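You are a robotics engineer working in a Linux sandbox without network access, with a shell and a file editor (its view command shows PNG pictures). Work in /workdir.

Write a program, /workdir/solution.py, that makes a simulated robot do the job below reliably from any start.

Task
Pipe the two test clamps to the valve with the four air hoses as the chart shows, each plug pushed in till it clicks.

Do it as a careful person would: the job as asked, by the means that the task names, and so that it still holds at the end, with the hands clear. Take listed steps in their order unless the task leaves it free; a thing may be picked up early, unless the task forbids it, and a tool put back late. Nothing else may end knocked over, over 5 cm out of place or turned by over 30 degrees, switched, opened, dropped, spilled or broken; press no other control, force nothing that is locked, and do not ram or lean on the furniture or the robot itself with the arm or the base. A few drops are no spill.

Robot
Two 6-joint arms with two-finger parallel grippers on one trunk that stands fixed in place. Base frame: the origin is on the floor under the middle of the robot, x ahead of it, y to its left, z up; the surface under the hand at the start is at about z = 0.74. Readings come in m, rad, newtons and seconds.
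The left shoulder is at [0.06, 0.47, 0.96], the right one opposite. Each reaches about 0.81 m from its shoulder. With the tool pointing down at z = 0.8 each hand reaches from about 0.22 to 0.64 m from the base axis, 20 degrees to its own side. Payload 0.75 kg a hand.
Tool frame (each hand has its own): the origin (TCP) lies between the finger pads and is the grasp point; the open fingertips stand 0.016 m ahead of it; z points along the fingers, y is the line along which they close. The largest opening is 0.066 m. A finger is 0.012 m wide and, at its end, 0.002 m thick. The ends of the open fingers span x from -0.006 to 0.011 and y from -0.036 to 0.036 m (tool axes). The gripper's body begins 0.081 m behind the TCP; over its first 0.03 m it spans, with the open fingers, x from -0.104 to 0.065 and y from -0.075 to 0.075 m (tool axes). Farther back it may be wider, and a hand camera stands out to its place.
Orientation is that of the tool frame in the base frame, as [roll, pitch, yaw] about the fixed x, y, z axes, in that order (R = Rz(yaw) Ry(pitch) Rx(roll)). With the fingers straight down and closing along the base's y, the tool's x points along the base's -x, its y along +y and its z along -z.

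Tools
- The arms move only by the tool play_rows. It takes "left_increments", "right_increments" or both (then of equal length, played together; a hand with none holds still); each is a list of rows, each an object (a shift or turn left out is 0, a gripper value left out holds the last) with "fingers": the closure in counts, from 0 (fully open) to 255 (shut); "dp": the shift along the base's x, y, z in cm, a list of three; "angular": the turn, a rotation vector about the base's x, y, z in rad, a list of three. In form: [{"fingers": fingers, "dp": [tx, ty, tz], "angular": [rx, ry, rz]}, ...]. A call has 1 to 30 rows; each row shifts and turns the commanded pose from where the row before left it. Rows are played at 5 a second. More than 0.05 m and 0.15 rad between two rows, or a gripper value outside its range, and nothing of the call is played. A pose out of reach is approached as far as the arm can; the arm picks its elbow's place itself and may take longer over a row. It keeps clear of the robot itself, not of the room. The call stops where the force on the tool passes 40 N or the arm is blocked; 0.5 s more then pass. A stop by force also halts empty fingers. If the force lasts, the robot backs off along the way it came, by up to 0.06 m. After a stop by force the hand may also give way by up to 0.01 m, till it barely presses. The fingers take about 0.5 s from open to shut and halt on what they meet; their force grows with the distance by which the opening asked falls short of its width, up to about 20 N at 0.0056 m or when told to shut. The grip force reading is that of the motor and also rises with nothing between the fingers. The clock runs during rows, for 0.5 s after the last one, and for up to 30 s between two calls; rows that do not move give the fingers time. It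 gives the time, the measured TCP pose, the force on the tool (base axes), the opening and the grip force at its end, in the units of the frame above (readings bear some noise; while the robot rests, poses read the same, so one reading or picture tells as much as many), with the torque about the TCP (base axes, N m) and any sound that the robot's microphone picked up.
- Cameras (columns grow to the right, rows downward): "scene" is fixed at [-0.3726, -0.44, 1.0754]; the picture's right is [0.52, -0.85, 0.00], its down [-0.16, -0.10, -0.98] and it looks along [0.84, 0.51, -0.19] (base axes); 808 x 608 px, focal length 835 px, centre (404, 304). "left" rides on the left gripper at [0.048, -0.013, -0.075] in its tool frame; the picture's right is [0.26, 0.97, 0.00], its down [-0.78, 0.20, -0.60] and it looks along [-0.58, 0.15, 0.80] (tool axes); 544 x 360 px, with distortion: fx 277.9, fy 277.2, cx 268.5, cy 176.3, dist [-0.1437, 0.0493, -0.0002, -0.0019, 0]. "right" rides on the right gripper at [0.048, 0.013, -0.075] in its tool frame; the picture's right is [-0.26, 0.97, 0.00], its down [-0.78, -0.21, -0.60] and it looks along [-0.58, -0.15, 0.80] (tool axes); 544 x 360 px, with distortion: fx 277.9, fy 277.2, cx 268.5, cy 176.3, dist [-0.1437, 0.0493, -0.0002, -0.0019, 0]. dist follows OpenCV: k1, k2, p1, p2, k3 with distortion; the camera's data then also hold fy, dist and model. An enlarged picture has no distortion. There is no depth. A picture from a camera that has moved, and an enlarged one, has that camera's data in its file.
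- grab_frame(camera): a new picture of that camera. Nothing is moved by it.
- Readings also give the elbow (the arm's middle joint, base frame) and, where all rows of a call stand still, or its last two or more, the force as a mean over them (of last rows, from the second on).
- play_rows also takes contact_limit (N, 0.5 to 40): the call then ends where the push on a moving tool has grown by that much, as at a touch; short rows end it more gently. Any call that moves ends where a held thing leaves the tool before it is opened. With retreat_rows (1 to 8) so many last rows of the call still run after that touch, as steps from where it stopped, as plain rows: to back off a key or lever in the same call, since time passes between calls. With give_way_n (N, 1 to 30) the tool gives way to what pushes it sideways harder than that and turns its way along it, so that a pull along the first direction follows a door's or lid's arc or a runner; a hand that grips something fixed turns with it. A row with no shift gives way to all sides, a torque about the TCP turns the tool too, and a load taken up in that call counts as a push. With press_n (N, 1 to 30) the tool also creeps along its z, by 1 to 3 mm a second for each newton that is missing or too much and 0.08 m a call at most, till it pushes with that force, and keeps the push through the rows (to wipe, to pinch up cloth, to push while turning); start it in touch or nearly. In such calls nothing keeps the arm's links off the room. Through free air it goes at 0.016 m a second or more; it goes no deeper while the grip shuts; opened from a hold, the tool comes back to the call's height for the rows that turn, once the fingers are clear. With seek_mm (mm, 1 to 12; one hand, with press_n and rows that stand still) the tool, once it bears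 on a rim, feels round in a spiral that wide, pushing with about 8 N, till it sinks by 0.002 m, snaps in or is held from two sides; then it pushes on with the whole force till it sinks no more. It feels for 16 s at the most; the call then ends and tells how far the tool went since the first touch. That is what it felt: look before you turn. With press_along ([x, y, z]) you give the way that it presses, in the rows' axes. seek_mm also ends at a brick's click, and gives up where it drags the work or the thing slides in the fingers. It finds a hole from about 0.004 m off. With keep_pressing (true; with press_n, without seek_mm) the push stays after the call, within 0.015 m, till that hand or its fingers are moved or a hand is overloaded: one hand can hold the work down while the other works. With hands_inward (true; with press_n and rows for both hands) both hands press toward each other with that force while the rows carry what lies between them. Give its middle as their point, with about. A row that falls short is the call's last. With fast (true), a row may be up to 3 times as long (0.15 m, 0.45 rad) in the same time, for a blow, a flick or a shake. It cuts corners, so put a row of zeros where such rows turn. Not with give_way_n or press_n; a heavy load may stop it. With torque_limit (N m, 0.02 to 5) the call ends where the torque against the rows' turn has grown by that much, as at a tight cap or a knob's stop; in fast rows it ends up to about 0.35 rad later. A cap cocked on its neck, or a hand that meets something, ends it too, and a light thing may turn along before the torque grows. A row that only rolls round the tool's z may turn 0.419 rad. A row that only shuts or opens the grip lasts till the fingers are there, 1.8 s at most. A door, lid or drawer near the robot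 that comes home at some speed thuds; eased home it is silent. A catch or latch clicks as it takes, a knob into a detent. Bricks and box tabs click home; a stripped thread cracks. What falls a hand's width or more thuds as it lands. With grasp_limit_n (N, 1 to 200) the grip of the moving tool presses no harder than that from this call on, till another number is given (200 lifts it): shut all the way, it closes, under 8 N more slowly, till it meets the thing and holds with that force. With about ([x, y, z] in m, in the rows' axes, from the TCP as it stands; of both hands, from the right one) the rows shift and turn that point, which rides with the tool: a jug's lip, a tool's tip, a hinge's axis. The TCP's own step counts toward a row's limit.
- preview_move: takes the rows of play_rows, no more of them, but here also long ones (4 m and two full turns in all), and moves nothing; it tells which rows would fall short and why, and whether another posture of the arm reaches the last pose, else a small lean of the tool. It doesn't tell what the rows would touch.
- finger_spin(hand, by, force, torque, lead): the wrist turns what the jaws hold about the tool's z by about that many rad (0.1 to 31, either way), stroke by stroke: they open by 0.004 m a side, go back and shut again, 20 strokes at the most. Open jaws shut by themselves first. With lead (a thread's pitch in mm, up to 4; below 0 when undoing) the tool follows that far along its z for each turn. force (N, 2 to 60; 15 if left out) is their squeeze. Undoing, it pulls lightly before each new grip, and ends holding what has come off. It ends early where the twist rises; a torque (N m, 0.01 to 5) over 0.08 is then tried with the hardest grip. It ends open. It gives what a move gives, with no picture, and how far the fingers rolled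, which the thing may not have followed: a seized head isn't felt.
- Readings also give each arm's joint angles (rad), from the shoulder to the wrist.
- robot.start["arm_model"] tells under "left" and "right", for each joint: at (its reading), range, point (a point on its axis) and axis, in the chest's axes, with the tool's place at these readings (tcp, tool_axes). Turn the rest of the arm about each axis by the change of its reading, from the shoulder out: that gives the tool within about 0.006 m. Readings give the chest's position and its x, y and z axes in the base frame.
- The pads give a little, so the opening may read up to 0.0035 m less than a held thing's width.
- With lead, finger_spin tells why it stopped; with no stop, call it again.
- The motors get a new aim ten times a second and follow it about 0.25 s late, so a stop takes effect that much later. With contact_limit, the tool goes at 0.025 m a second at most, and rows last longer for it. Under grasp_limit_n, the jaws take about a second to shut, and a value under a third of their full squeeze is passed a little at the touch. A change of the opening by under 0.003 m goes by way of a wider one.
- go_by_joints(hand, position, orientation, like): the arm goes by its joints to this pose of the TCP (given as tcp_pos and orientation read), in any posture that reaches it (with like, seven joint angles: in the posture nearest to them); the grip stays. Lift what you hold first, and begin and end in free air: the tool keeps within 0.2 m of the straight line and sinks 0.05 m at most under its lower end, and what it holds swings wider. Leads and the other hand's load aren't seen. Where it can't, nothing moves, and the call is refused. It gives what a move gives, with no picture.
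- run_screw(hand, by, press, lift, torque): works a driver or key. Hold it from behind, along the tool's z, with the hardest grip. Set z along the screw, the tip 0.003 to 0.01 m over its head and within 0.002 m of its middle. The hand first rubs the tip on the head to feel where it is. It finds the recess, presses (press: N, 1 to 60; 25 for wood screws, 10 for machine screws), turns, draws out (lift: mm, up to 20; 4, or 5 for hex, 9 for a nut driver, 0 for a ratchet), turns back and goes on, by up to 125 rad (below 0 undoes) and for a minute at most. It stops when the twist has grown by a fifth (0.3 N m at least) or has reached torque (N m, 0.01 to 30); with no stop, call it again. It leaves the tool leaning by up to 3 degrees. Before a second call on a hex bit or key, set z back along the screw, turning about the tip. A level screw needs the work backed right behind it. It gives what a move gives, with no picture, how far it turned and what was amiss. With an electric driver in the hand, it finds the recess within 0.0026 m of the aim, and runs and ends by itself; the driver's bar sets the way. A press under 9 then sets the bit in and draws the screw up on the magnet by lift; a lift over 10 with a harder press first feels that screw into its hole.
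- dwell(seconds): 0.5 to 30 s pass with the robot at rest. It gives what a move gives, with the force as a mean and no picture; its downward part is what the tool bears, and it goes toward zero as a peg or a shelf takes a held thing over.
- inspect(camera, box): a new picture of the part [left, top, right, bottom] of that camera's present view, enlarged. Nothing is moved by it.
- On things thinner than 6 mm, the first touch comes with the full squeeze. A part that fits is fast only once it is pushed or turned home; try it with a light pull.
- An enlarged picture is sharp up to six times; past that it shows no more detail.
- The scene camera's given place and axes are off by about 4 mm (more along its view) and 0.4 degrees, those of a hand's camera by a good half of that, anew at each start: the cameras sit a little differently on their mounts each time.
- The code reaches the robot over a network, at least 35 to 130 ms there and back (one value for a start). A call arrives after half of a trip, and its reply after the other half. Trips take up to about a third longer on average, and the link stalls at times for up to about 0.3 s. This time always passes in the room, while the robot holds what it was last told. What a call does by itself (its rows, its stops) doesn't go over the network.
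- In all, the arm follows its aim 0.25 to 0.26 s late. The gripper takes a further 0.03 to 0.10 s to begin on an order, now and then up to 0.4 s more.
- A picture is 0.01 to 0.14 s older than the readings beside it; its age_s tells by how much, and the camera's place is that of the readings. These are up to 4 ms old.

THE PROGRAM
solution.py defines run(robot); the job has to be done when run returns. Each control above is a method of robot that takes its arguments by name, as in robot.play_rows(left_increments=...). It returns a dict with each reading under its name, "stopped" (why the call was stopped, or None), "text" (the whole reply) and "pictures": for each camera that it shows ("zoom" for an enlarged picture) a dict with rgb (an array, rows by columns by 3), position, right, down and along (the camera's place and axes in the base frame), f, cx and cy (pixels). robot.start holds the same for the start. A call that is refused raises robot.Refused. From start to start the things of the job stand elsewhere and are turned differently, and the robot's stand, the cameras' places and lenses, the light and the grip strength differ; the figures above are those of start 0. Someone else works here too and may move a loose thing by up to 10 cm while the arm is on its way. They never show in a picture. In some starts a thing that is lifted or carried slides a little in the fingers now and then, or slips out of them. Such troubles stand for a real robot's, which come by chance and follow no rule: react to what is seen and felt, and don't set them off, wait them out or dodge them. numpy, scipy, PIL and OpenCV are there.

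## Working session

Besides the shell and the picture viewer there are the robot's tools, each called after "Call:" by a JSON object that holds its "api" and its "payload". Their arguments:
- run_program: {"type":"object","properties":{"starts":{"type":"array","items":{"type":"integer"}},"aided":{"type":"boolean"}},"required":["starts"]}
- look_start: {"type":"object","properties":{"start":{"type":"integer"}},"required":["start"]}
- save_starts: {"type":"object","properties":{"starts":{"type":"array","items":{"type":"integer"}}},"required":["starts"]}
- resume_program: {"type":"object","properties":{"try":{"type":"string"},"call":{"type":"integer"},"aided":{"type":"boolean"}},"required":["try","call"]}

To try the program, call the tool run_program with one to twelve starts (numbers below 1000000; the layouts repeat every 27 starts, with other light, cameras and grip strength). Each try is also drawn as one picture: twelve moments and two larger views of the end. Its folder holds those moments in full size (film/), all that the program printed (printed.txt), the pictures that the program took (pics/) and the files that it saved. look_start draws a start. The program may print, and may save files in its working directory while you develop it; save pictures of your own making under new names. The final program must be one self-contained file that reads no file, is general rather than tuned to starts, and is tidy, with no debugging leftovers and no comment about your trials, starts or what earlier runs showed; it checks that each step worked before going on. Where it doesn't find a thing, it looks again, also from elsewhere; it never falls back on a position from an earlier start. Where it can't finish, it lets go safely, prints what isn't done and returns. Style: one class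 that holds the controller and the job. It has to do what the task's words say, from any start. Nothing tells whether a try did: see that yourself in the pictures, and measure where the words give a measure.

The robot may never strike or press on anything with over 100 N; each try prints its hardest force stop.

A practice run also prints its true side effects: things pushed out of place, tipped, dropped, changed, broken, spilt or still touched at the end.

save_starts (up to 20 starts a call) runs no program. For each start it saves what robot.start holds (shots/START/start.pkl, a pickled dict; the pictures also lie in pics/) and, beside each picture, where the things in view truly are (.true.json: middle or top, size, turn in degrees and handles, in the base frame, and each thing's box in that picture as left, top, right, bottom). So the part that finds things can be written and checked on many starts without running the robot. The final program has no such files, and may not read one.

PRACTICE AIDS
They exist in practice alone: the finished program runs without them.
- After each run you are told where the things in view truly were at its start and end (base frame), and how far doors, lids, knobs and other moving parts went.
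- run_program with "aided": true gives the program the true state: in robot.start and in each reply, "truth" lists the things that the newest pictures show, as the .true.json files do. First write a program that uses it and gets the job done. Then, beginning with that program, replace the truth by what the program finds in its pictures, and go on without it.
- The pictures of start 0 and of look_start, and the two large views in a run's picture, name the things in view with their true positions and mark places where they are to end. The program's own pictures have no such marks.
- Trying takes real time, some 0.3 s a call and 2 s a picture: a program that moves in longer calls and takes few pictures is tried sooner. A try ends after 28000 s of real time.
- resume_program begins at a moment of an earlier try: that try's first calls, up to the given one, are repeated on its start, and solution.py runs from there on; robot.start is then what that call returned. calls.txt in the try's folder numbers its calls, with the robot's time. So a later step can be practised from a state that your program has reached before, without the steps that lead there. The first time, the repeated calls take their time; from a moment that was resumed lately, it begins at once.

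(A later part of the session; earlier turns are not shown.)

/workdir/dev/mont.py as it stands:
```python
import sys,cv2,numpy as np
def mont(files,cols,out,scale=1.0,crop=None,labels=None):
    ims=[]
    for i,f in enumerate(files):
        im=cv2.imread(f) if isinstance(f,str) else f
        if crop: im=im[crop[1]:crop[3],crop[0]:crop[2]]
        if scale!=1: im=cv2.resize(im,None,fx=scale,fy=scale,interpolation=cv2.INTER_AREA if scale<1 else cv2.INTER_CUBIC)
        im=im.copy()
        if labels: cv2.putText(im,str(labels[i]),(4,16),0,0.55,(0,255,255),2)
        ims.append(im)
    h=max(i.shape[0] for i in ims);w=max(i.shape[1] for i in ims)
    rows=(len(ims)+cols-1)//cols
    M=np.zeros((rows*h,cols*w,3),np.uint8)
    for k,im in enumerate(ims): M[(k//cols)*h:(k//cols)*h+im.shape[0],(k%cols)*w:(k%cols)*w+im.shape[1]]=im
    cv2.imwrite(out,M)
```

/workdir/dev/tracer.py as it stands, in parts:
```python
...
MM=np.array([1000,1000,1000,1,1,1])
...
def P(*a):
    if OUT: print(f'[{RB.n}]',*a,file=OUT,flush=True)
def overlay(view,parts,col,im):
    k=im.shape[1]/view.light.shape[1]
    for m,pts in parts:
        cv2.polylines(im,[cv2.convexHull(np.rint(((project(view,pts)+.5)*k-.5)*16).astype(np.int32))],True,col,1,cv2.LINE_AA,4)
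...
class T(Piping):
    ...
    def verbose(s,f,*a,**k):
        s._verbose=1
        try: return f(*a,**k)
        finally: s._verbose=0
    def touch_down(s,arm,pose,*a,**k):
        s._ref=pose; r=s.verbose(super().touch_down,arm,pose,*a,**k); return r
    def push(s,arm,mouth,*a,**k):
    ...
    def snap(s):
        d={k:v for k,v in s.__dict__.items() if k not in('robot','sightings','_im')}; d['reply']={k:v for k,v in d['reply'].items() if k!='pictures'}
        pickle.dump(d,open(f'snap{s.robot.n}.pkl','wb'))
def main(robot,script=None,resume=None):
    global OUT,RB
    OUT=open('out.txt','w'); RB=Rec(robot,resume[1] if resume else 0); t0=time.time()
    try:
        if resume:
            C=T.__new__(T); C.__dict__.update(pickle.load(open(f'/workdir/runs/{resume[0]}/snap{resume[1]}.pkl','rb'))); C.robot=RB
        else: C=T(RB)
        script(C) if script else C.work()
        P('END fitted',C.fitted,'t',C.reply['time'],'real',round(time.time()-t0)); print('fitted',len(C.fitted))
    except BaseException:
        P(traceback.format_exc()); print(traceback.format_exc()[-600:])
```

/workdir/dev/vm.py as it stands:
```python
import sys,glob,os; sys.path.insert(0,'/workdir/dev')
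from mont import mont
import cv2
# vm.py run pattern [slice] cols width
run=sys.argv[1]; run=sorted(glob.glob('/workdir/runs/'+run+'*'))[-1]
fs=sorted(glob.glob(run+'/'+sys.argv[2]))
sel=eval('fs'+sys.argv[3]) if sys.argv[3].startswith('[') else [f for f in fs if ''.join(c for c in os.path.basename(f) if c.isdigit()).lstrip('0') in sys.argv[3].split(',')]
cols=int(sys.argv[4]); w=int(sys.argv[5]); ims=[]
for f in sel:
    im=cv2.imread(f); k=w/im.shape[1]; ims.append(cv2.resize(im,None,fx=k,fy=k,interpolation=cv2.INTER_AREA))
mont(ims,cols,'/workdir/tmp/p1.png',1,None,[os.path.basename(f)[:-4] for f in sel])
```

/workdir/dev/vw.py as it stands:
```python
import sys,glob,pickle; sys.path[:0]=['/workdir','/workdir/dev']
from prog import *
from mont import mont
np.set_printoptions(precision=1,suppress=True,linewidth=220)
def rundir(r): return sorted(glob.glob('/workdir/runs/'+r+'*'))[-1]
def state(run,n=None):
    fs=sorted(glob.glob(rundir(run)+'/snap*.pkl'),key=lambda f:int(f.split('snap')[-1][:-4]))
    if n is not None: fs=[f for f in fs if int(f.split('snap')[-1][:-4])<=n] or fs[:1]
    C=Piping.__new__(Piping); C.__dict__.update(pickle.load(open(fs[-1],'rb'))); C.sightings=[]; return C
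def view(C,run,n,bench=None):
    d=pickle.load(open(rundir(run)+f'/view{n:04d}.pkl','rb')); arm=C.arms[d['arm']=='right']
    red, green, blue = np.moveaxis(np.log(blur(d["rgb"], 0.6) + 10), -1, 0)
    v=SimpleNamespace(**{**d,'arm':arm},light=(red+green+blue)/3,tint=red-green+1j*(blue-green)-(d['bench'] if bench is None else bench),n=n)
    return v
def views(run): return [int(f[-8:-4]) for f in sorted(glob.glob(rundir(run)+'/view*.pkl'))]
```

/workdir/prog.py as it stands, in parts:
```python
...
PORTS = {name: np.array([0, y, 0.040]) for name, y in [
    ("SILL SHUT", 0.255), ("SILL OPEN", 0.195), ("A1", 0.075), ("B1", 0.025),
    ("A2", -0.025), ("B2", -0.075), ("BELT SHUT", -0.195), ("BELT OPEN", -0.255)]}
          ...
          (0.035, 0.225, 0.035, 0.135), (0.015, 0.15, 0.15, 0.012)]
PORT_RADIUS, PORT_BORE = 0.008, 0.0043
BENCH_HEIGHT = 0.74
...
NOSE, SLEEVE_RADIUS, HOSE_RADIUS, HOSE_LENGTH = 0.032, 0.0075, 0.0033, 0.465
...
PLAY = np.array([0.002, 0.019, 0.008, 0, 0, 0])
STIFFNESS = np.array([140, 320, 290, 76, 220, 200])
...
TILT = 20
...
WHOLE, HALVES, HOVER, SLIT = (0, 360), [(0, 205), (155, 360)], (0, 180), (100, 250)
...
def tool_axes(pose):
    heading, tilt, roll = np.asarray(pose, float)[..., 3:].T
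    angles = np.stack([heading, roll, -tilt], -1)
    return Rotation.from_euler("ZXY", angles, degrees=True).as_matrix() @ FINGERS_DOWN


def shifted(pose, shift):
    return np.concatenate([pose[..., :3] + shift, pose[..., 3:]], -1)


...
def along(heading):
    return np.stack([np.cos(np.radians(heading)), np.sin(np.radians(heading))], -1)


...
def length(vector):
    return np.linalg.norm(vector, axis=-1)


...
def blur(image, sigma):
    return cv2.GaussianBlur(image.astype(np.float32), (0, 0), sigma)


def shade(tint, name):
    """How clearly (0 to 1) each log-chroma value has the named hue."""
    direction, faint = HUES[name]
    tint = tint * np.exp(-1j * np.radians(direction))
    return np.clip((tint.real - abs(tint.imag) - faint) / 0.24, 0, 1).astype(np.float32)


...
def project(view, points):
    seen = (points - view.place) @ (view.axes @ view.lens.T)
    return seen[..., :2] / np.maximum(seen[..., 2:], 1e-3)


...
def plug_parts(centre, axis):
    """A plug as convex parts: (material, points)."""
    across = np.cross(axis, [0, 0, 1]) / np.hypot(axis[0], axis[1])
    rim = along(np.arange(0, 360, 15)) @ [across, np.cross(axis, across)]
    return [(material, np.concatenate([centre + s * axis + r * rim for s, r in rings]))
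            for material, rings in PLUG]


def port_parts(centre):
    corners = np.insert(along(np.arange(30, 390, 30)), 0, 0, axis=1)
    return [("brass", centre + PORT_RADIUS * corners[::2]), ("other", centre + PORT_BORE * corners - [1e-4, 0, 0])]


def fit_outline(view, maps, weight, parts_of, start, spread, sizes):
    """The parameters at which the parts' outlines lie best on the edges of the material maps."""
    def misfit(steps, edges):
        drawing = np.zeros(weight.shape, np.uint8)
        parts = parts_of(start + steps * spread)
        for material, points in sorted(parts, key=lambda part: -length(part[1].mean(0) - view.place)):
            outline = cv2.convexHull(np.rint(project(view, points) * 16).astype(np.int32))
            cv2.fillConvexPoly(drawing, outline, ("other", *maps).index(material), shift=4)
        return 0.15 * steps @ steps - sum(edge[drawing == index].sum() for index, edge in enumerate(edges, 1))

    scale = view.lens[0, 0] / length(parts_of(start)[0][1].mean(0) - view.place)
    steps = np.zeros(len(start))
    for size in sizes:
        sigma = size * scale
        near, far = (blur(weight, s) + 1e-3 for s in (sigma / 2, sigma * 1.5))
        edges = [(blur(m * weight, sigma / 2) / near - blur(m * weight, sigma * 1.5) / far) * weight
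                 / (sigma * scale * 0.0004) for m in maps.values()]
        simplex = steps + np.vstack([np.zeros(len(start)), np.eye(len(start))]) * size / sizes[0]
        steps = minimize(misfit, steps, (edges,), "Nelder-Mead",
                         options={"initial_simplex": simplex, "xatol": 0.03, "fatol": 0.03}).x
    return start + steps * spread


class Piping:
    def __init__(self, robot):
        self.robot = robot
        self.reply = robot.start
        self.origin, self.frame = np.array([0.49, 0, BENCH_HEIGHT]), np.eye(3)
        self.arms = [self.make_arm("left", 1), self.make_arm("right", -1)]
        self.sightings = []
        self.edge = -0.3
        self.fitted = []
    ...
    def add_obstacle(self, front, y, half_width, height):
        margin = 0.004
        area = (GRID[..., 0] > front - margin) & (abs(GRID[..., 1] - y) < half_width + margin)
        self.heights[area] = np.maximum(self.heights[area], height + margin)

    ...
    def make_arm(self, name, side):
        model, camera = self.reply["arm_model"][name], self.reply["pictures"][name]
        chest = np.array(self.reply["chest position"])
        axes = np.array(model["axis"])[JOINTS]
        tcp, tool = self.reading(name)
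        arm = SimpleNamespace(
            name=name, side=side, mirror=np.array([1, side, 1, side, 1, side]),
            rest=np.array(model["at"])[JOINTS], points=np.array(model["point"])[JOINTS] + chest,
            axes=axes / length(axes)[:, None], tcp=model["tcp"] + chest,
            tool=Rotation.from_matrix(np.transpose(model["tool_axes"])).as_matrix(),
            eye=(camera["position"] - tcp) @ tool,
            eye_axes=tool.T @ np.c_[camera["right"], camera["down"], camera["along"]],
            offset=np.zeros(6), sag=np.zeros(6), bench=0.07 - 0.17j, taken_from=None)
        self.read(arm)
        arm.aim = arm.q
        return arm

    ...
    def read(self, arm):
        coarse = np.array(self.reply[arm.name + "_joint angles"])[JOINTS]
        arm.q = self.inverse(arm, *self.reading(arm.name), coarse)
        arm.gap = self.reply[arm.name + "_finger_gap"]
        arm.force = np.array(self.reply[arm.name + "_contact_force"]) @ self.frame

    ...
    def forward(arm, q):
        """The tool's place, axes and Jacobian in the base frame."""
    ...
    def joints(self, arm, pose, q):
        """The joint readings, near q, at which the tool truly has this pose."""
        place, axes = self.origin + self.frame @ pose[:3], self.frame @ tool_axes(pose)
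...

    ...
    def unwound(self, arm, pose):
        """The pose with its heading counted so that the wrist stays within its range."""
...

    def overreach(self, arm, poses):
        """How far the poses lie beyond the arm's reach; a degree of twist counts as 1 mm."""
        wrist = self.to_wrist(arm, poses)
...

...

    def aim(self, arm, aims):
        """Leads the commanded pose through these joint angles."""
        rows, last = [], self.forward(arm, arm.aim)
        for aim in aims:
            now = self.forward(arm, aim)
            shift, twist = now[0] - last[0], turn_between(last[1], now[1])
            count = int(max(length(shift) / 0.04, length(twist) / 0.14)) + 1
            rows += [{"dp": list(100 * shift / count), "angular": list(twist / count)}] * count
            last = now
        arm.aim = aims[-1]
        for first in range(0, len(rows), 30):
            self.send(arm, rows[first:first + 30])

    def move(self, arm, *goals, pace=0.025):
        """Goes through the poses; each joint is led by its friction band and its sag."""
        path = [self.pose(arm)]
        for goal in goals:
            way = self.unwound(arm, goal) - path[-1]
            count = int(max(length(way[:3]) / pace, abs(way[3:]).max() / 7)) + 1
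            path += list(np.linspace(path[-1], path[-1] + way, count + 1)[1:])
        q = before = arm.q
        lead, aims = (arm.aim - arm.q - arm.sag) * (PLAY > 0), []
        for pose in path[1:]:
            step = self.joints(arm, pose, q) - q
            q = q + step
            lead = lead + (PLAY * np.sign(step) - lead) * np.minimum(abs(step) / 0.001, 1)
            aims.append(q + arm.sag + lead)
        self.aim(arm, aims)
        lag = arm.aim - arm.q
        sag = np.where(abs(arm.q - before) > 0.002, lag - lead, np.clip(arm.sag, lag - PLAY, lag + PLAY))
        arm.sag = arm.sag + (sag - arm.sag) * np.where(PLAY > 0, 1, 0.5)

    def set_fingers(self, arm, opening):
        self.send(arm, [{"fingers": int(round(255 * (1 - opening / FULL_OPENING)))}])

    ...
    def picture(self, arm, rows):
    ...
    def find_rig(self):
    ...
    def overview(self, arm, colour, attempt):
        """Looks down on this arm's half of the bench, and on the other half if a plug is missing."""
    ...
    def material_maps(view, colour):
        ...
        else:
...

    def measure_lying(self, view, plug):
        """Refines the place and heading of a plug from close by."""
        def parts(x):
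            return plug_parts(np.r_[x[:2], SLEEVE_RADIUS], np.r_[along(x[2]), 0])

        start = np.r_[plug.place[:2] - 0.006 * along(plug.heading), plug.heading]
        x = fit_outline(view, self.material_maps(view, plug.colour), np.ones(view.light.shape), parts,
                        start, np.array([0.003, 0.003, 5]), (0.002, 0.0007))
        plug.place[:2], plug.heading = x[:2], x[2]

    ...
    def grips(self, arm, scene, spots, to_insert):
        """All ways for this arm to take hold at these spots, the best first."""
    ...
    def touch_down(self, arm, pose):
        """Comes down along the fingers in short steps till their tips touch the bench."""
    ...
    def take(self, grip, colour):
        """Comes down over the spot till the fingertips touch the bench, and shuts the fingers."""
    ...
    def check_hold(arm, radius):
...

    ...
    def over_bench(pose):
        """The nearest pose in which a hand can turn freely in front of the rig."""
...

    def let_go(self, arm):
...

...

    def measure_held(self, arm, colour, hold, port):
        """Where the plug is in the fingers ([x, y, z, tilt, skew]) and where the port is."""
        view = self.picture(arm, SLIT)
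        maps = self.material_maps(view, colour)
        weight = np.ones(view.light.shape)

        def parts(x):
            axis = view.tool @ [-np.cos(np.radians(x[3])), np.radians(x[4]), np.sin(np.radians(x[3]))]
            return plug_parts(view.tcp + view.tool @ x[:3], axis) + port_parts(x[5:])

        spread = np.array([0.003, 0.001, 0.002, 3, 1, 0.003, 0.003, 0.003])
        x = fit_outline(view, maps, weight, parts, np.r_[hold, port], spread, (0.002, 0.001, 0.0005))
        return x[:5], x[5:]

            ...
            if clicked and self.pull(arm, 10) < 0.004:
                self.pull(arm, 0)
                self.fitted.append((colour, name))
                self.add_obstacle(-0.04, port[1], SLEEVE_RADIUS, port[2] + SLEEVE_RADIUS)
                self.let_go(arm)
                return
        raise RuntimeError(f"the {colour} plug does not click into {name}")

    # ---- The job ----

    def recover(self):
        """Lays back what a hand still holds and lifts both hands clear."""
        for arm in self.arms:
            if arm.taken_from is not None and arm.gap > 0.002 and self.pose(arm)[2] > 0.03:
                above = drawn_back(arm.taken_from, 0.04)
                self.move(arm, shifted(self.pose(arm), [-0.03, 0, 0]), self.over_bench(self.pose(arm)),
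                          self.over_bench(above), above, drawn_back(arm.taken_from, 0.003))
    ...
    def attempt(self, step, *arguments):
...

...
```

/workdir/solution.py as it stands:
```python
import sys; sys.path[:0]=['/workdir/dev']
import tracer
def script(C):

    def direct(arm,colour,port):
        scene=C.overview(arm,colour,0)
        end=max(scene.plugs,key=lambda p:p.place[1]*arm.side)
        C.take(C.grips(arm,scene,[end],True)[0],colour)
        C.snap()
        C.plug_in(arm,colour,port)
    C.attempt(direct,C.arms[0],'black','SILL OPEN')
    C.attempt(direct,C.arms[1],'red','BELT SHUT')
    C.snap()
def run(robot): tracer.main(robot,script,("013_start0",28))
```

```bash
cd /workdir && cut -c1-170 runs/014_start0/out.txt | head -90; python3 dev/vm.py 014 'v*fit.jpg' '[:12]' 3 544
```

```text
[28] ATTEMPT direct ['left', 'black', 'SILL OPEN'] t 51
[30]   scene black 2 [(array([-114.,  207.]), 88, 2.0)] 38 | true [(array([-111.,  217.,    7.]), 88), (array([ -33., -248.,    7.]), -76)]
[32]   scene black 4 [(array([-114.,  207.]), 88, 2.0), (array([ -41., -242.]), -76, 2.0)] 48 | true [(array([-111.,  217.,    7.]), 88), (array([ -33., -248.,    7.]), -
[32]  take left 0.0075 [-114.   205.6   17.1   88.    20.     0. ] cost 0.0
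[36]   scene black 1 [(array([-110.,  212.]), 88, 1.57)] 2 | true [(array([-111.,  217.,    7.]), 88), (array([ -33., -248.,    7.]), -76)]
[36]   close [-109.8  208.    17.1   87.6   20.     0. ] open 25 cost 2.0
[38]       [ -1.7 -11.4  33.3   0.3   0.1  -0. ] F [ 0.4 -2.1  2.3] gap 24.8
[39]       [ 0.1 -8.  23.4  0.3  0.2  0. ] F [ 2.5 -2.7  2.8] gap 24.8
[40]       [ 0.3 -6.8 17.8  0.1  0.1  0. ] F [ 1.3 -1.1  1.9] gap 24.8
[41]       [-0.5 -2.7 11.7 -0.   0.1  0. ] F [ 1.4 -1.9  2. ] gap 24.8
[42]       [-0.4 -1.7  5.9 -0.3  0.3  0.1] F [-2.8  2.7  2.4] gap 24.8
[43]       [ 0.2 -2.6  4.2 -0.3 -0.1 -0.3] F [-0.8  0.9  1.7] gap 24.8
[44]       [ 0.4 -0.5  1.4  0.   0.1  0. ] F [0.1 0.3 2.3] gap 24.8
[45]       [ 0.4 -0.4  1.3  0.   0.1  0. ] F [ 0.3 -1.5  8.5] gap 24.8
[46]       [ 3.4 -3.   3.6  0.1 -0.1 -0.3] F [-1.6  1.1 -3.5] gap 24.8
[48]   taken err [ 3.4 -3.8  4.   0.1 -0.3 -0.3] gap 13.7
[52]   held [ 1.8 -0.4 10.4 21.4 -1.1] port [-11.9 193.1  46.5] pose [-54.6 192.4  49.3  -0.1  20.1  -0.6] gap 13.7 1.9
[55]   held [ 1.6 -0.2 10.4 22.4 -1.6] port [-12.1 193.3  47.4] pose [-59.4 193.4  56.8  -0.   21.6  -0.2] gap 13.7 1.3
[58]   held [ 1.5 -0.3 10.5 22.7 -1.8] port [-13.1 193.5  48.4] pose [-51.7 194.7  56.8   0.1  22.3  -0. ] gap 13.7 1.3
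[59]   push from [-3.2  0.3 -1.   0.  -0.1  0.1] mouth [-47.8 194.8  58.6   0.   22.7   0. ] F [ 5.1 -5.5 -3.7]
[60]       [-3.2  0.  -0.7 -0.2 -0.2  0.1] F [ 2.7 -2.2 -4.5] gap 13.7
[61]       [-2.2  1.2  0.1 -0.2 -0.1  0.1] F [ 1.9 -1.8 -2.6] gap 13.7
[62]       [-0.9  0.5  1.2 -0.3 -0.2  0.1] F [-2.1 -0.  -4.8] gap 13.7
[63]       [ 1.9 -0.4  3.8 -0.3  0.1 -0.1] F [-1.8  0.8 -3.6] gap 13.7
[64]       [ 5.3  0.7  5.1 -0.1  0.4 -0.2] F [-1.4  1.9 -0.5] gap 13.7
[65]       [ 7.6 -1.   6.8 -0.1  1.  -0.6] F [-3.1  2.1  1.2] gap 13.7
[66]       [10.7 -0.8  1.7 -0.1  1.2 -0.8] F [-3.1  2.9  0.6] gap 13.7
[67]       [12.1  0.1 -0.2 -0.   1.2 -0.9] F [-4.   4.3  2. ] gap 13.7
[68]       [13.2 -0.6 -0.3 -0.1  1.2 -1. ] F [-6.9  4.4  2.4] gap 13.7
[69]       [13.1 -1.2 -0.9 -0.1  1.1 -1.1] F [-11.1   6.3   2.5] gap 13.7
[70]       [13.2 -1.2 -0.9 -0.1  1.  -1.1] F [-11.7   2.5   2.1] gap 13.7
[71]       [13.3 -1.1 -1.1 -0.5  1.  -0.8] F [-12.4  -0.    2.4] gap 13.7
[72]       [13.5 -1.1 -1.1 -0.3  1.  -1. ] F [-13.7  -2.1   1.6] gap 13.7
[73]       [13.5 -0.9 -1.2 -0.6  1.  -0.8] F [-16.2  -1.7   0.4] gap 13.7
[74]       [13.5 -0.8 -1.3 -0.6  1.  -0.8] F [-15.2  -2.3   0.1] gap 13.7
[75]       [14.  -0.1 -1.1 -0.7  1.  -0.8] F [-14.7  -5.4  -2.5] gap 13.9
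[76]       [14.1  0.  -1.  -0.7  1.  -0.8] F [-15.5  -6.1  -2.2] gap 13.7
[77]       [14.1  0.3 -1.  -1.3  1.  -0.4] F [-16.9  -5.4  -4.3] gap 13.7
[78]       [14.2  0.4 -0.9 -1.3  1.  -0.4] F [-20.   -3.9  -4.1] gap 13.9
[79]       [14.4  0.3 -0.8 -1.3  0.8 -0.4] F [-19.   -4.4  -4.2] gap 13.9
[80]       [15.1  0.4  0.  -1.   0.7 -0.4] F [-20.7  -3.4  -4.6] gap 13.9
[81]       [18.7  0.7  2.4 -0.9  1.2 -0.5] F [-19.4  -2.2  -2.9] gap 14.1
[81]   pushed False
[82]   pull (0,) back 0.4 F [-1.2  2.6 -1.7]
[85]   held [ 5.2 -0.3 11.4 24.6 -1.6] port [-15.9 193.8  47.9] pose [-73.3 195.3  58.6   0.1  22.7   0.2] gap 13.7 1.5
[88]   held [ 4.4 -0.3 11.8 26.7 -1.4] port [-17.2 193.   49.7] pose [-59.6 194.8  59.5  -0.3  24.8   0.1] gap 13.7 1.9
[91]   held [ 4.1 -0.3 12.4 26.6 -1.5] port [-16.5 193.1  49.6] pose [-56.1 194.8  61.7  -0.1  26.8   0.3] gap 13.7 1.5
[92]   push from [-2.5  0.5  1.1  0.2  0.1 -0.3] mouth [-50.4 194.2  62.5   0.   26.6   0. ] F [-4.8  2.3  1.7]
[93]       [-0.3 -1.2  1.2  0.2  0.2 -0.5] F [-4.5  3.3  0.8] gap 13.7
[94]       [ 1.3  0.8 -0.6  0.5  0.  -0.5] F [-4.6  3.   1.9] gap 13.7
[95]       [ 3.1  0.6  0.4  0.3  0.2 -0.4] F [-4.2  4.1  2.6] gap 13.7
[96]       [ 5.3 -0.   0.3  0.   0.3 -0.5] F [-4.6  3.2  1.3] gap 13.7
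[97]       [ 6.6  0.5 -0.8  0.1  0.2 -0.4] F [-5.2  3.2  1.4] gap 13.7
[98]       [10.1 -1.   0.2 -0.   0.4 -0.5] F [-6.2  3.3  1.8] gap 13.7
[99]       [11.7  0.5  0.3 -0.1  0.4 -0.4] F [-3.9  3.4  1.5] gap 13.7
[100]       [13.3  0.9  0.3 -0.   0.4 -0.4] F [-5.9  3.6  2.9] gap 13.7
[101]       [15.4 -0.7 -0.3 -0.1  0.4 -0.6] F [-3.8  2.5  0.4] gap 13.7
[102]       [17.1 -0.2  0.6 -0.1  0.4 -0.6] F [-4.   4.3  0.7] gap 13.7
[102]   pushed False
[103]   pull (0,) back -0.3 F [ 2.8 -1.3 -1.9]
[106]   held [ 4.  -0.1 12.3 27.2 -1.3] port [-17.8 193.1  48.9] pose [-73.2 192.4  62.5  -0.1  27.   -0.4] gap 13.7 1.5
[109]   held [ 4.4 -0.4 11.7 27.4 -1.2] port [-19.1 192.8  50. ] pose [-63.6 193.   62.    0.1  27.4  -0.2] gap 13.7 1.7
[112]   held [ 4.4 -0.3 11.8 27.3 -1. ] port [-19.  192.7  50.7] pose [-57.8 193.2  62.9  -0.3  27.5   0.1] gap 13.7 1.3
[113]   push from [-2.  -0.6 -0.3 -0.4 -0.1 -0. ] mouth [-52.6 193.5  63.2   0.   27.3   0. ] F [-4.4  3.7  0.8]
[114]       [-0.6  0.6  0.1 -0.3 -0.1  0.1] F [-4.4  3.3  0.8] gap 13.7
[115]       [ 0.8  0.4  0.7 -0.3 -0.1 -0. ] F [-5.2  3.5  0.8] gap 13.7
[116]       [ 2.2 -0.2  0.1 -0.3 -0.1 -0. ] F [-4.8  4.2  1.5] gap 13.7
[117]       [ 5.  -0.3  0.4 -0.  -0.   0.2] F [-3.8  3.9  2.1] gap 13.7
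[118]       [7.6 0.1 0.9 0.1 0.  0.1] F [-4.   4.2  1.5] gap 13.7
[119]       [10.6 -0.  -1.2  0.2 -0.   0.3] F [-3.5  4.   1.7] gap 13.7
[120]       [12.2  0.5 -0.5  0.2 -0.   0.2] F [-4.   3.5  1.6] gap 13.7
[121]       [13.5  0.7  0.2  0.2 -0.   0.2] F [-4.4  3.6  0.8] gap 13.7
[122]       [15.8 -1.   0.9  0.2  0.   0.2] F [-4.5  4.2  0.4] gap 13.7
[123]       [16.8  1.1 -1.2  0.4 -0.2  0.4] F [-5.1  2.7  1.8] gap 13.7
[124]       [19.5 -0.9  0.8  0.2  0.1  0.3] F [-3.3  3.5  0. ] gap 13.7
[124]   pushed False
[125]   pull (0,) back 0.6 F [-2.7  2.2 -0.8]
[125]   RECOVER RuntimeError('the black plug does not click into SILL OPEN')
[126]   let go left [-111.3  202.7   26.7   87.3   21.     1.4] gap 13.7
[132] ATTEMPT direct ['right', 'red', 'BELT SHUT'] t 149
[134]   scene red 2 [(array([-210.,   99.]), 92, 1.83), (array([-161., -370.]), -88, 1.94)] 45 | true [(array([-153., -373.,    8.]), -84)]
[134]  take right 0.0075 [-161.  -368.6   17.1  -88.    20.     0. ] cost 0.0
[138]   scene red 1 [(array([-157., -372.]), -84, 1.62)] 3 | true [(array([-153., -373.,    8.]), -84)]
[138]   close [-156.7 -365.8   17.1  -84.5   20.     0. ] open 25 cost 2.0
[140]       [-2.7 10.6 33.7 -0.9  0.  -0. ] F [0.1 1.3 1.9] gap 25.0
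[141]       [-2.4  7.4 24.9  0.2  0.  -0.1] F [0.5 0.8 1.9] gap 25.0
[142]       [ 1.3  6.2 17.   0.4 -0.2  0.2] F [-2.8 -2.   2.1] gap 25.0
[143]       [-0.5  4.5 11.4  0.1 -0.1  0.1] F [1.5 1.  2.1] gap 25.0
[144]       [-0.8  1.9  7.1  0.  -0.1  0.1] F [1.4 0.6 1.7] gap 25.0
[145]       [ 0.9  3.2  4.2  0.  -0.1 -0. ] F [-3.1 -1.5  3.2] gap 25.0
```

View /workdir/tmp/p1.png

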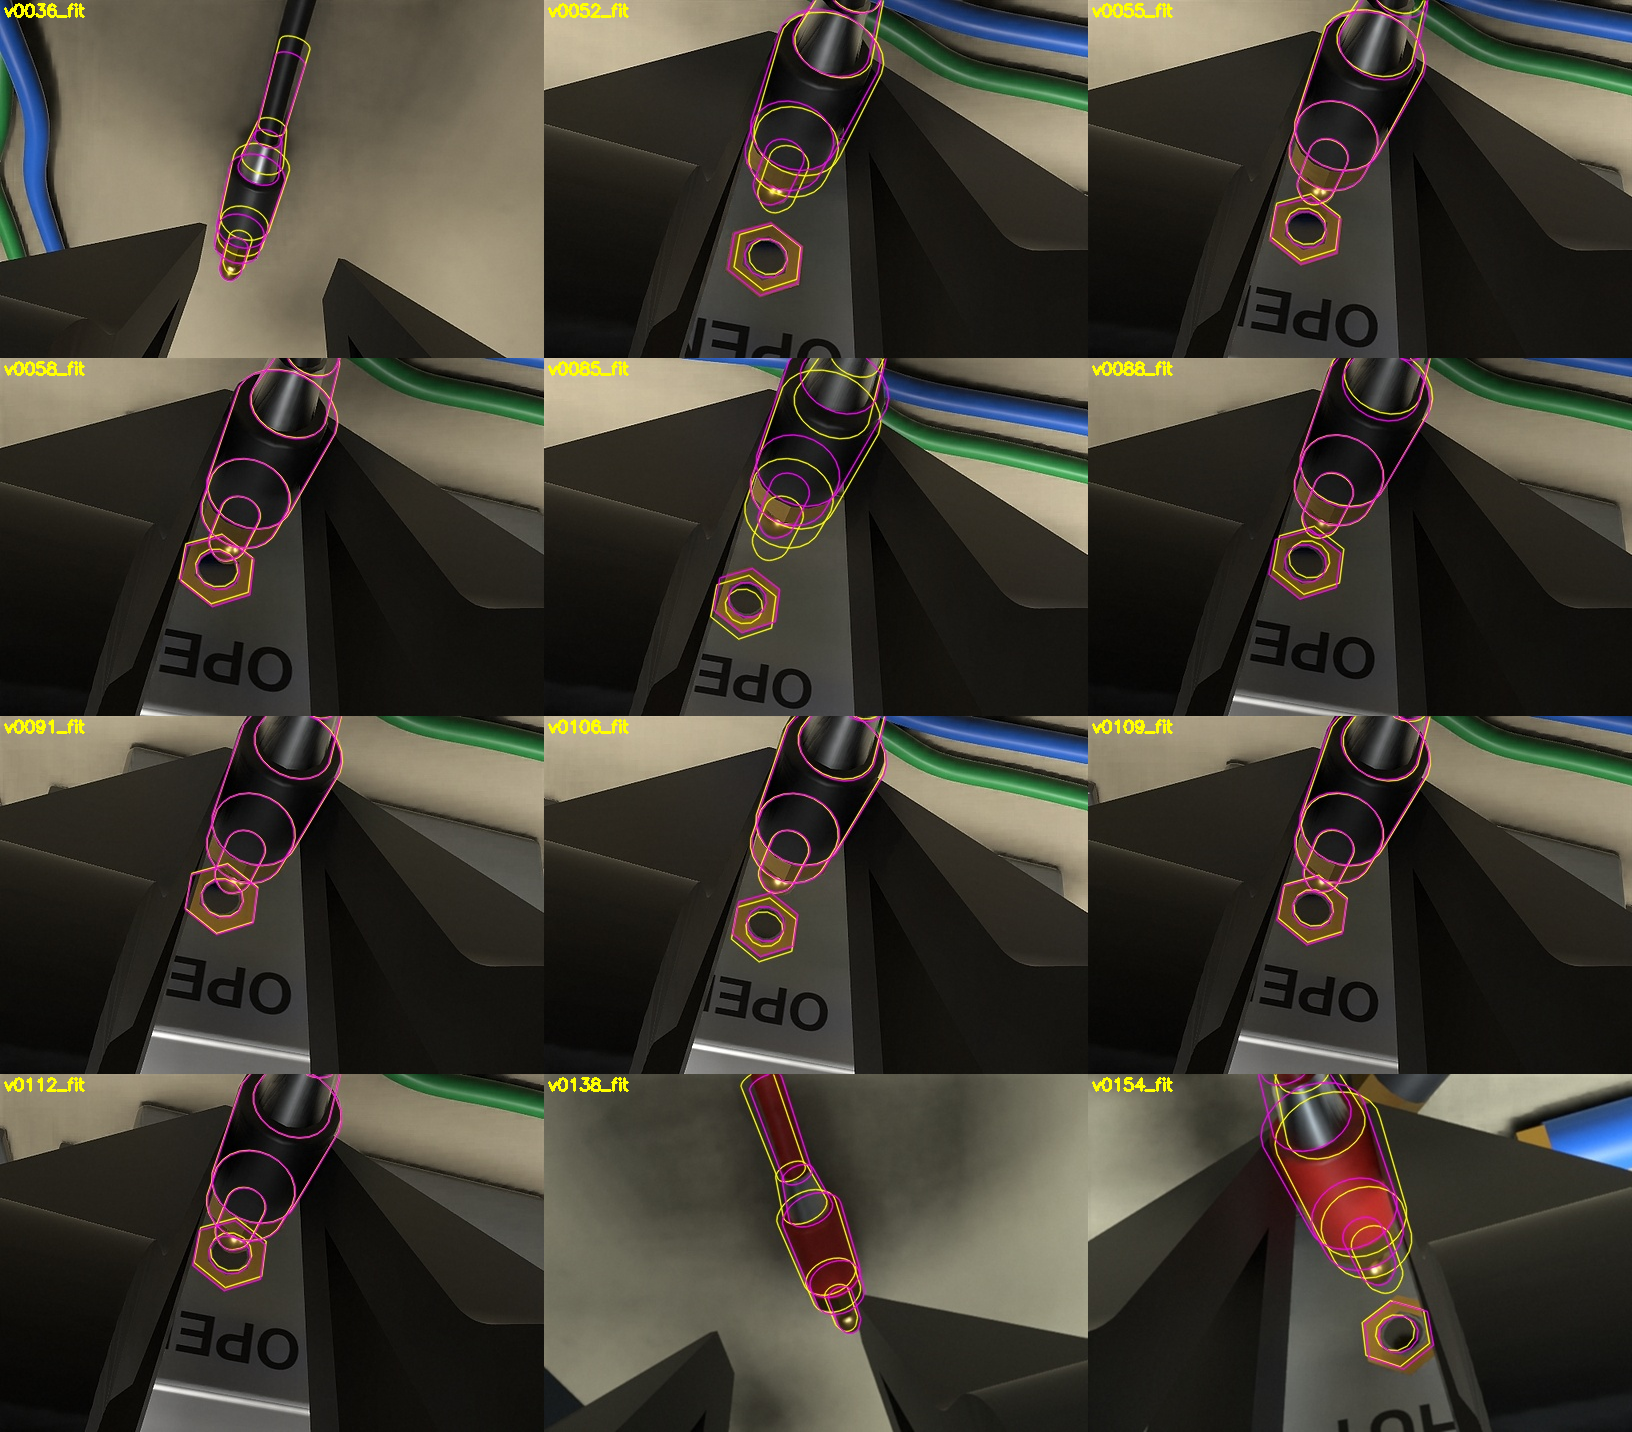

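```bash
cd /workdir && grep -l seek runs/*/solution.py dev/*.py; grep -h "seek" runs/0{07,08,09,10}*/solution.py | cut -c1-200 | sort -u | head; tail -n 12 runs/009_start0/printed.txt | cut -c1-260; cd dev && cat > t6.py <<'E'
from vw import *
import tracer,prog
ims=[]
for n,col,pt in ((52,'black','SILL OPEN'),(85,'black','SILL OPEN'),(106,'black','SILL OPEN'),(154,'red','BELT SHUT')):
    C=state('014',n); v=view(C,'014',n)
    maps={'brass':shade(v.tint,'brass')}
    def parts(x):
        corners = np.insert(along(np.arange(30, 390, 30)), 0, 0, axis=1); c=np.r_[0,x[:2]]
        return [("brass", c + x[2] * corners[::2]), ("other", c + x[3] * corners - [1e-3, 0, 0]*np.array(1)*0.1)]
    u=project(v,PORTS[pt]); w=np.zeros(v.light.shape); cv2.circle(w,tuple(u.astype(int)),55,1,-1)
    x=fit_outline(v,maps,w,parts,np.r_[PORTS[pt][1:],.0092,.0048],np.array([.003,.003,.001,.001]),(0.002,0.001,0.0005))
    print(x*1000)
    u=project(v,np.r_[0,x[:2]]).astype(int); sl=np.s_[max(u[1]-80,0)*4:(u[1]+50)*4,(u[0]-50)*4:(u[0]+50)*4]
    im=cv2.resize(np.ascontiguousarray(v.rgb[...,::-1]),None,fx=4,fy=4,interpolation=cv2.INTER_CUBIC); im=(255*(im/255)**.7).astype(np.uint8)
    tracer.overlay(v,parts(x),(255,0,255),im); ims.append(im[sl])
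mont(ims,6,'../tmp/p1.png',1)
E
python3 t6.py
```

```text
[194.5  40.4   9.3   4.9]
[194.9  40.2   9.4   4.8]
[194.8  40.9   9.4   4.9]
[-193.3   40.6    9.7    5.1]
```

View /workdir/tmp/p1.png

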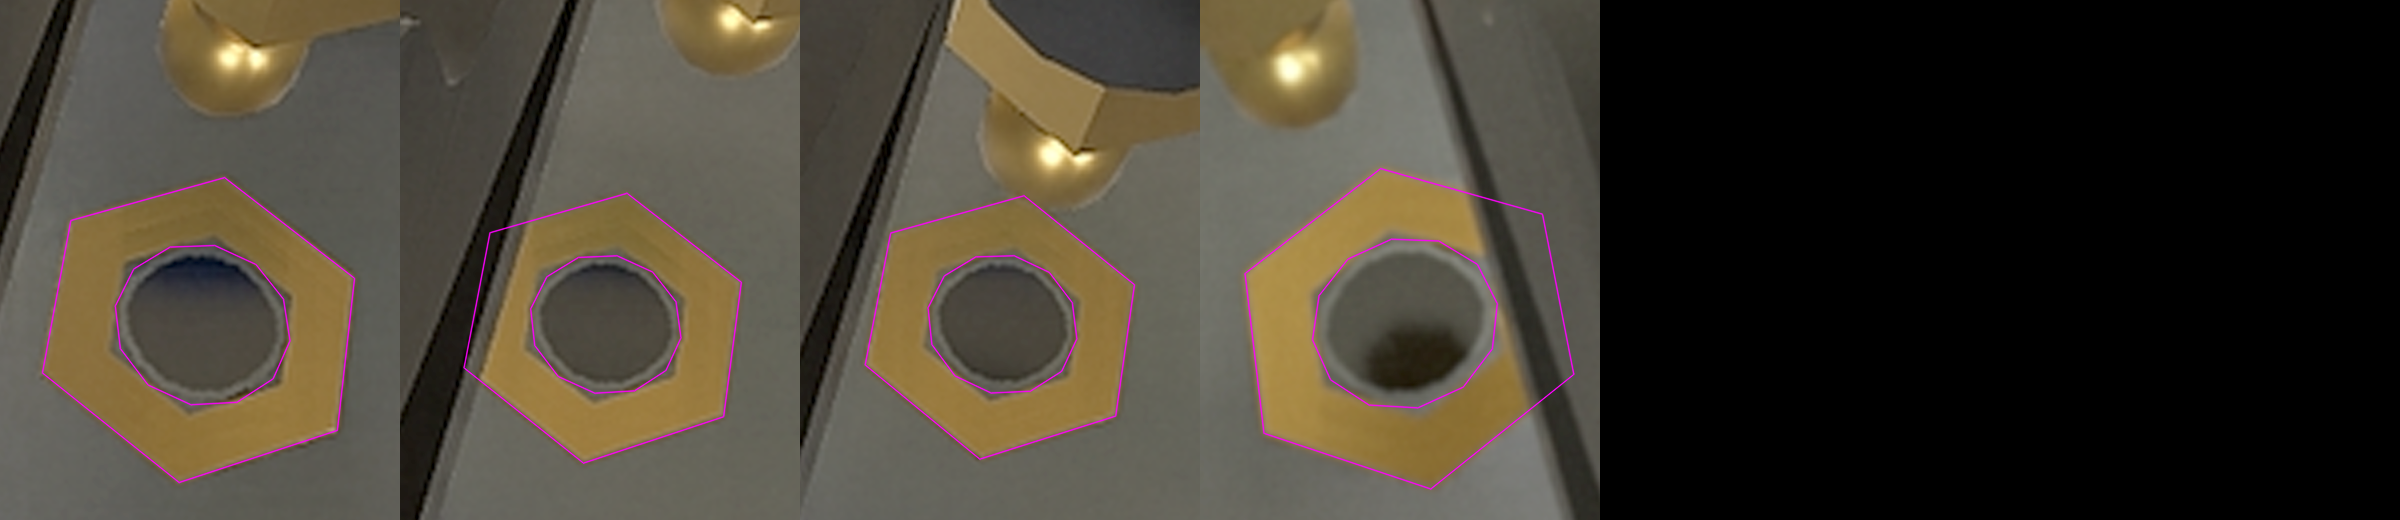

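```bash
cd /workdir && python3 - <<'E'
s=open('prog.py').read()
s=s.replace("PORT_RADIUS, PORT_BORE = 0.008, 0.0043","PORT_RADIUS, PORT_BORE = 0.0095, 0.0052")
s=s.replace('''    corners = np.insert(along(np.arange(30, 390, 30)), 0, 0, axis=1)
    return [("brass", centre + PORT_RADIUS * corners[::2]), ("other", centre + PORT_BORE * corners - [1e-4, 0, 0])]''',
'''    corners = np.insert(along(np.arange(30, 390, 60)), 0, 0, axis=1)
    return [("brass", centre + PORT_RADIUS * corners), ("other", centre + PORT_BORE * corners - [1e-4, 0, 0])]''')
a=s.index("def fit_outline"); b=s.index("class Piping")
s=s[:a]+'''def fit_outline(view, maps, weight, parts_of, start, spread, doubt):
    """The parameters at which the parts' outlines lie best on the edges of the material maps.

    doubt gives the parameters' departures from what is expected, in standard deviations.
    """
    def misfit(steps, edges, caution):
        x = start + steps * spread
        drawing = np.zeros(weight.shape, np.uint8)
        for material, points in sorted(parts_of(x), key=lambda part: -length(part[1].mean(0) - view.place)):
            outline = cv2.convexHull(np.rint(project(view, points) * 16).astype(np.int32))
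            cv2.fillConvexPoly(drawing, outline, ("other", *maps).index(material), shift=4)
        return caution * (doubt(x) ** 2).sum() - sum(edge[drawing == index].sum() for index, edge in enumerate(edges, 1))

    scale = view.lens[0, 0] / length(parts_of(start)[0][1].mean(0) - view.place)
    steps = np.zeros(len(start))
    for size, caution in ((0.002, 0.3), (0.001, 1), (0.0005, 2)):
        sigma = size * scale
        near, far = (blur(weight, s) + 1e-3 for s in (sigma / 2, sigma * 1.5))
        edges = [(blur(m * weight, sigma / 2) / near - blur(m * weight, sigma * 1.5) / far) * weight
                 / (sigma * scale * 0.0004) for m in maps.values()]
        simplex = steps + np.vstack([np.zeros(len(start)), np.eye(len(start))]) * size / 0.002
        steps = minimize(misfit, steps, (edges, caution), "Nelder-Mead",
                         options={"initial_simplex": simplex, "xatol": 0.03, "fatol": 0.03}).x
    return start + steps * spread


'''+s[b:]
s=s.replace('''        x = fit_outline(view, self.material_maps(view, plug.colour), np.ones(view.light.shape), parts,
                        start, np.array([0.003, 0.003, 5]), (0.002, 0.0007))''','''        spread = np.array([0.004, 0.004, 6])
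        x = fit_outline(view, self.material_maps(view, plug.colour), np.ones(view.light.shape), parts,
                        start, spread, lambda x: (x - start) / spread)''')
a=s.index("    def move(self"); b=s.index("    def set_fingers")
s=s[:a]+'''    def move(self, arm, *goals, pace=0.025, push=None):
        """Goes through the poses; each joint is led by its friction band and its sag.

        In contact, push gives the force (N) towards the rig, and the sag is not learnt anew.
        """
        path = [self.pose(arm)]
        for goal in goals:
            way = self.unwound(arm, goal) - path[-1]
            count = int(max(length(way[:3]) / pace, abs(way[3:]).max() / 7)) + 1
            path += list(np.linspace(path[-1], path[-1] + way, count + 1)[1:])
        q = before = arm.q
        lead, aims = np.clip(arm.aim - arm.q - arm.sag - arm.load, -PLAY, PLAY), []
        arm.load = (push or 0) * self.frame[:, 0] @ self.forward(arm, q)[2][:3] / STIFFNESS
        for pose in path[1:]:
            step = self.joints(arm, pose, q) - q
            q = q + step
            lead = lead + (PLAY * np.sign(step) - lead) * np.minimum(abs(step) / 0.001, 1)
            aims.append(q + arm.sag + lead + arm.load)
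        self.aim(arm, aims)
        if push is None:
            lag = arm.aim - arm.q
            sag = np.where(abs(arm.q - before) > 0.002, lag - lead, np.clip(arm.sag, lag - PLAY, lag + PLAY))
            arm.sag = arm.sag + (sag - arm.sag) * np.where(PLAY > 0, 1, 0.5)

'''+s[b:]
s=s.replace("sag=np.zeros(6), bench","sag=np.zeros(6), load=np.zeros(6), bench")
a=s.index("    def measure_held"); b=s.index("    # ---- The job")
s=s[:a]+'''    def measure_held(self, arm, colour, expected, last):
        """Where the plug is in the fingers ([x, y, z, tilt, skew]) and where the port is."""
        view = self.picture(arm, SLIT)
        maps = self.material_maps(view, colour)
        weight = np.ones(view.light.shape)

        def parts(x):
            return plug_parts(view.tcp + view.tool @ x[:3], view.tool @ plug_axis(x)) + port_parts(x[5:])

        spread = np.array([0.004, 0.0015, 0.0015, 4, 1.5, 0.0025, 0.0025, 0.0025])
        return fit_outline(view, maps, weight, parts, last, spread, lambda x: (x - expected) / spread)

    @staticmethod
    def in_line(layout, roll, distance):
        """The pose that has the plug on the port's axis with its tip this far before the port."""
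        pose = np.array([0, 0, 0, 0, layout[3], roll], float)
        pose[:3] = layout[5:] - [distance, 0, 0] - tool_axes(pose) @ (layout[:3] + NOSE * plug_axis(layout))
        return pose

    def line_up(self, arm, colour, expected, layout, roll):
        for distance in (0.03, 0.024, 0.019, 0.015, 0.012, 0.009, 0.006, 0.004):
            self.move(arm, self.in_line(layout, roll, distance))
            if distance in (0.024, 0.012):
                layout = self.measure_held(arm, colour, expected, layout)
        return layout

    def push(self, arm, mouth):
        """Pushes along the port's axis, without sagging, till the plug clicks."""
        free, resistance = arm.force[0], 0
        for _ in range(30):
            goal = np.r_[self.pose(arm)[0] + 0.002, mouth[1:]]
            self.move(arm, goal, push=resistance + 1 if resistance > 3 else 0)
            if "snap" in self.reply["text"]:
                return True
            depth, resistance = self.pose(arm)[0] - mouth[0], free - arm.force[0]
            if resistance > (10 if depth < 0.004 else 26) or depth > 0.017:
                break
        return False

    def pull(self, arm, force):
        """Leaves the hand pulling with this force; gives how far it came back."""
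        before = self.pose(arm)
        self.move(arm, shifted(before, [-0.001, 0, 0]), push=-force)
        return before[0] - self.pose(arm)[0]

    def plug_in(self, arm, colour, name):
        port = PORTS[name]
        layout = expected = np.r_[0.002, 0, 0.01, TILT, 0, port]
        rolls = -arm.side * np.arange(0, 31, 5)
        roll = next((r for r in rolls if self.overreach(arm, self.in_line(layout, r, -0.03)) < 0), rolls[-1])
        self.move(arm, self.over_bench(self.pose(arm)), self.over_bench(self.in_line(layout, roll, 0.06)),
                  self.in_line(layout, roll, 0.04))
        for _ in range(3):
            self.check_hold(arm, SLEEVE_RADIUS)
            layout = self.line_up(arm, colour, expected, layout, roll)
            clicked = self.push(arm, self.in_line(layout, roll, 0))
            self.pull(arm, 0)
            if clicked and self.pull(arm, 8) < 0.004:
                self.pull(arm, 0)
                self.fitted.append((colour, name))
                self.add_obstacle(-0.04, port[1], SLEEVE_RADIUS, port[2] + SLEEVE_RADIUS)
                self.let_go(arm)
                return
        raise RuntimeError(f"the {colour} plug does not click into {name}")

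'''+s[b:]
s=s.replace('''def port_parts(centre):''','''def plug_axis(layout):
    """The direction of a held plug in the tool's frame."""
    tilt, skew = np.radians(layout[3:5])
    return np.array([-np.cos(tilt), skew, np.sin(tilt)])


def port_parts(centre):''')
open('prog.py','w').write(s)
s=open('dev/tracer.py').read()
a=s.index("    def measure_held"); b=s.index("    def aim(")
s=s[:a]+'''    def measure_held(s,arm,*a,**k):
        t=time.time(); r=super().measure_held(arm,*a,**k); P('  held',r[:5]*[1000,1000,1000,1,1],'port',r[5:]*1000,'pose',s.pose(arm)*MM,'gap',round(arm.gap*1000,1),round(time.time()-t,1)); return r
'''+s[b:]
s=s.replace("s._ref=pose; r=s.verbose(super().touch_down,arm,pose,*a,**k); return r","s._ref=pose; n=s.robot.n; r=super().touch_down(arm,pose,*a,**k); P('  down in',s.robot.n-n); return r")
s=s.replace("C.robot=RB\n","C.robot=RB; C.sightings=[]\n            for a in C.arms: a.__dict__.setdefault('load',np.zeros(6))\n")
open('dev/tracer.py','w').write(s)
E
cat > solution.py <<'E'
import sys; sys.path[:0]=['/workdir/dev']
import tracer
def script(C):
    C.find_rig()
    def direct(arm,colour,port):
        scene=C.overview(arm,colour,0)
        end=max(scene.plugs,key=lambda p:p.place[1]*arm.side)
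        G=C.grips(arm,scene,[end],True)
        if not G or G[0].cost>3: raise RuntimeError('skip')
        C.take(G[0],colour)
        C.snap()
        C.plug_in(arm,colour,port)
    C.attempt(direct,C.arms[0],'black','SILL OPEN')
    C.attempt(direct,C.arms[1],'red','BELT SHUT')
    C.attempt(direct,C.arms[0],'blue','B1')
    C.attempt(direct,C.arms[1],'green','A2')
    C.snap()
def run(robot): tracer.main(robot,script)
E
```

```text
(no output)
```

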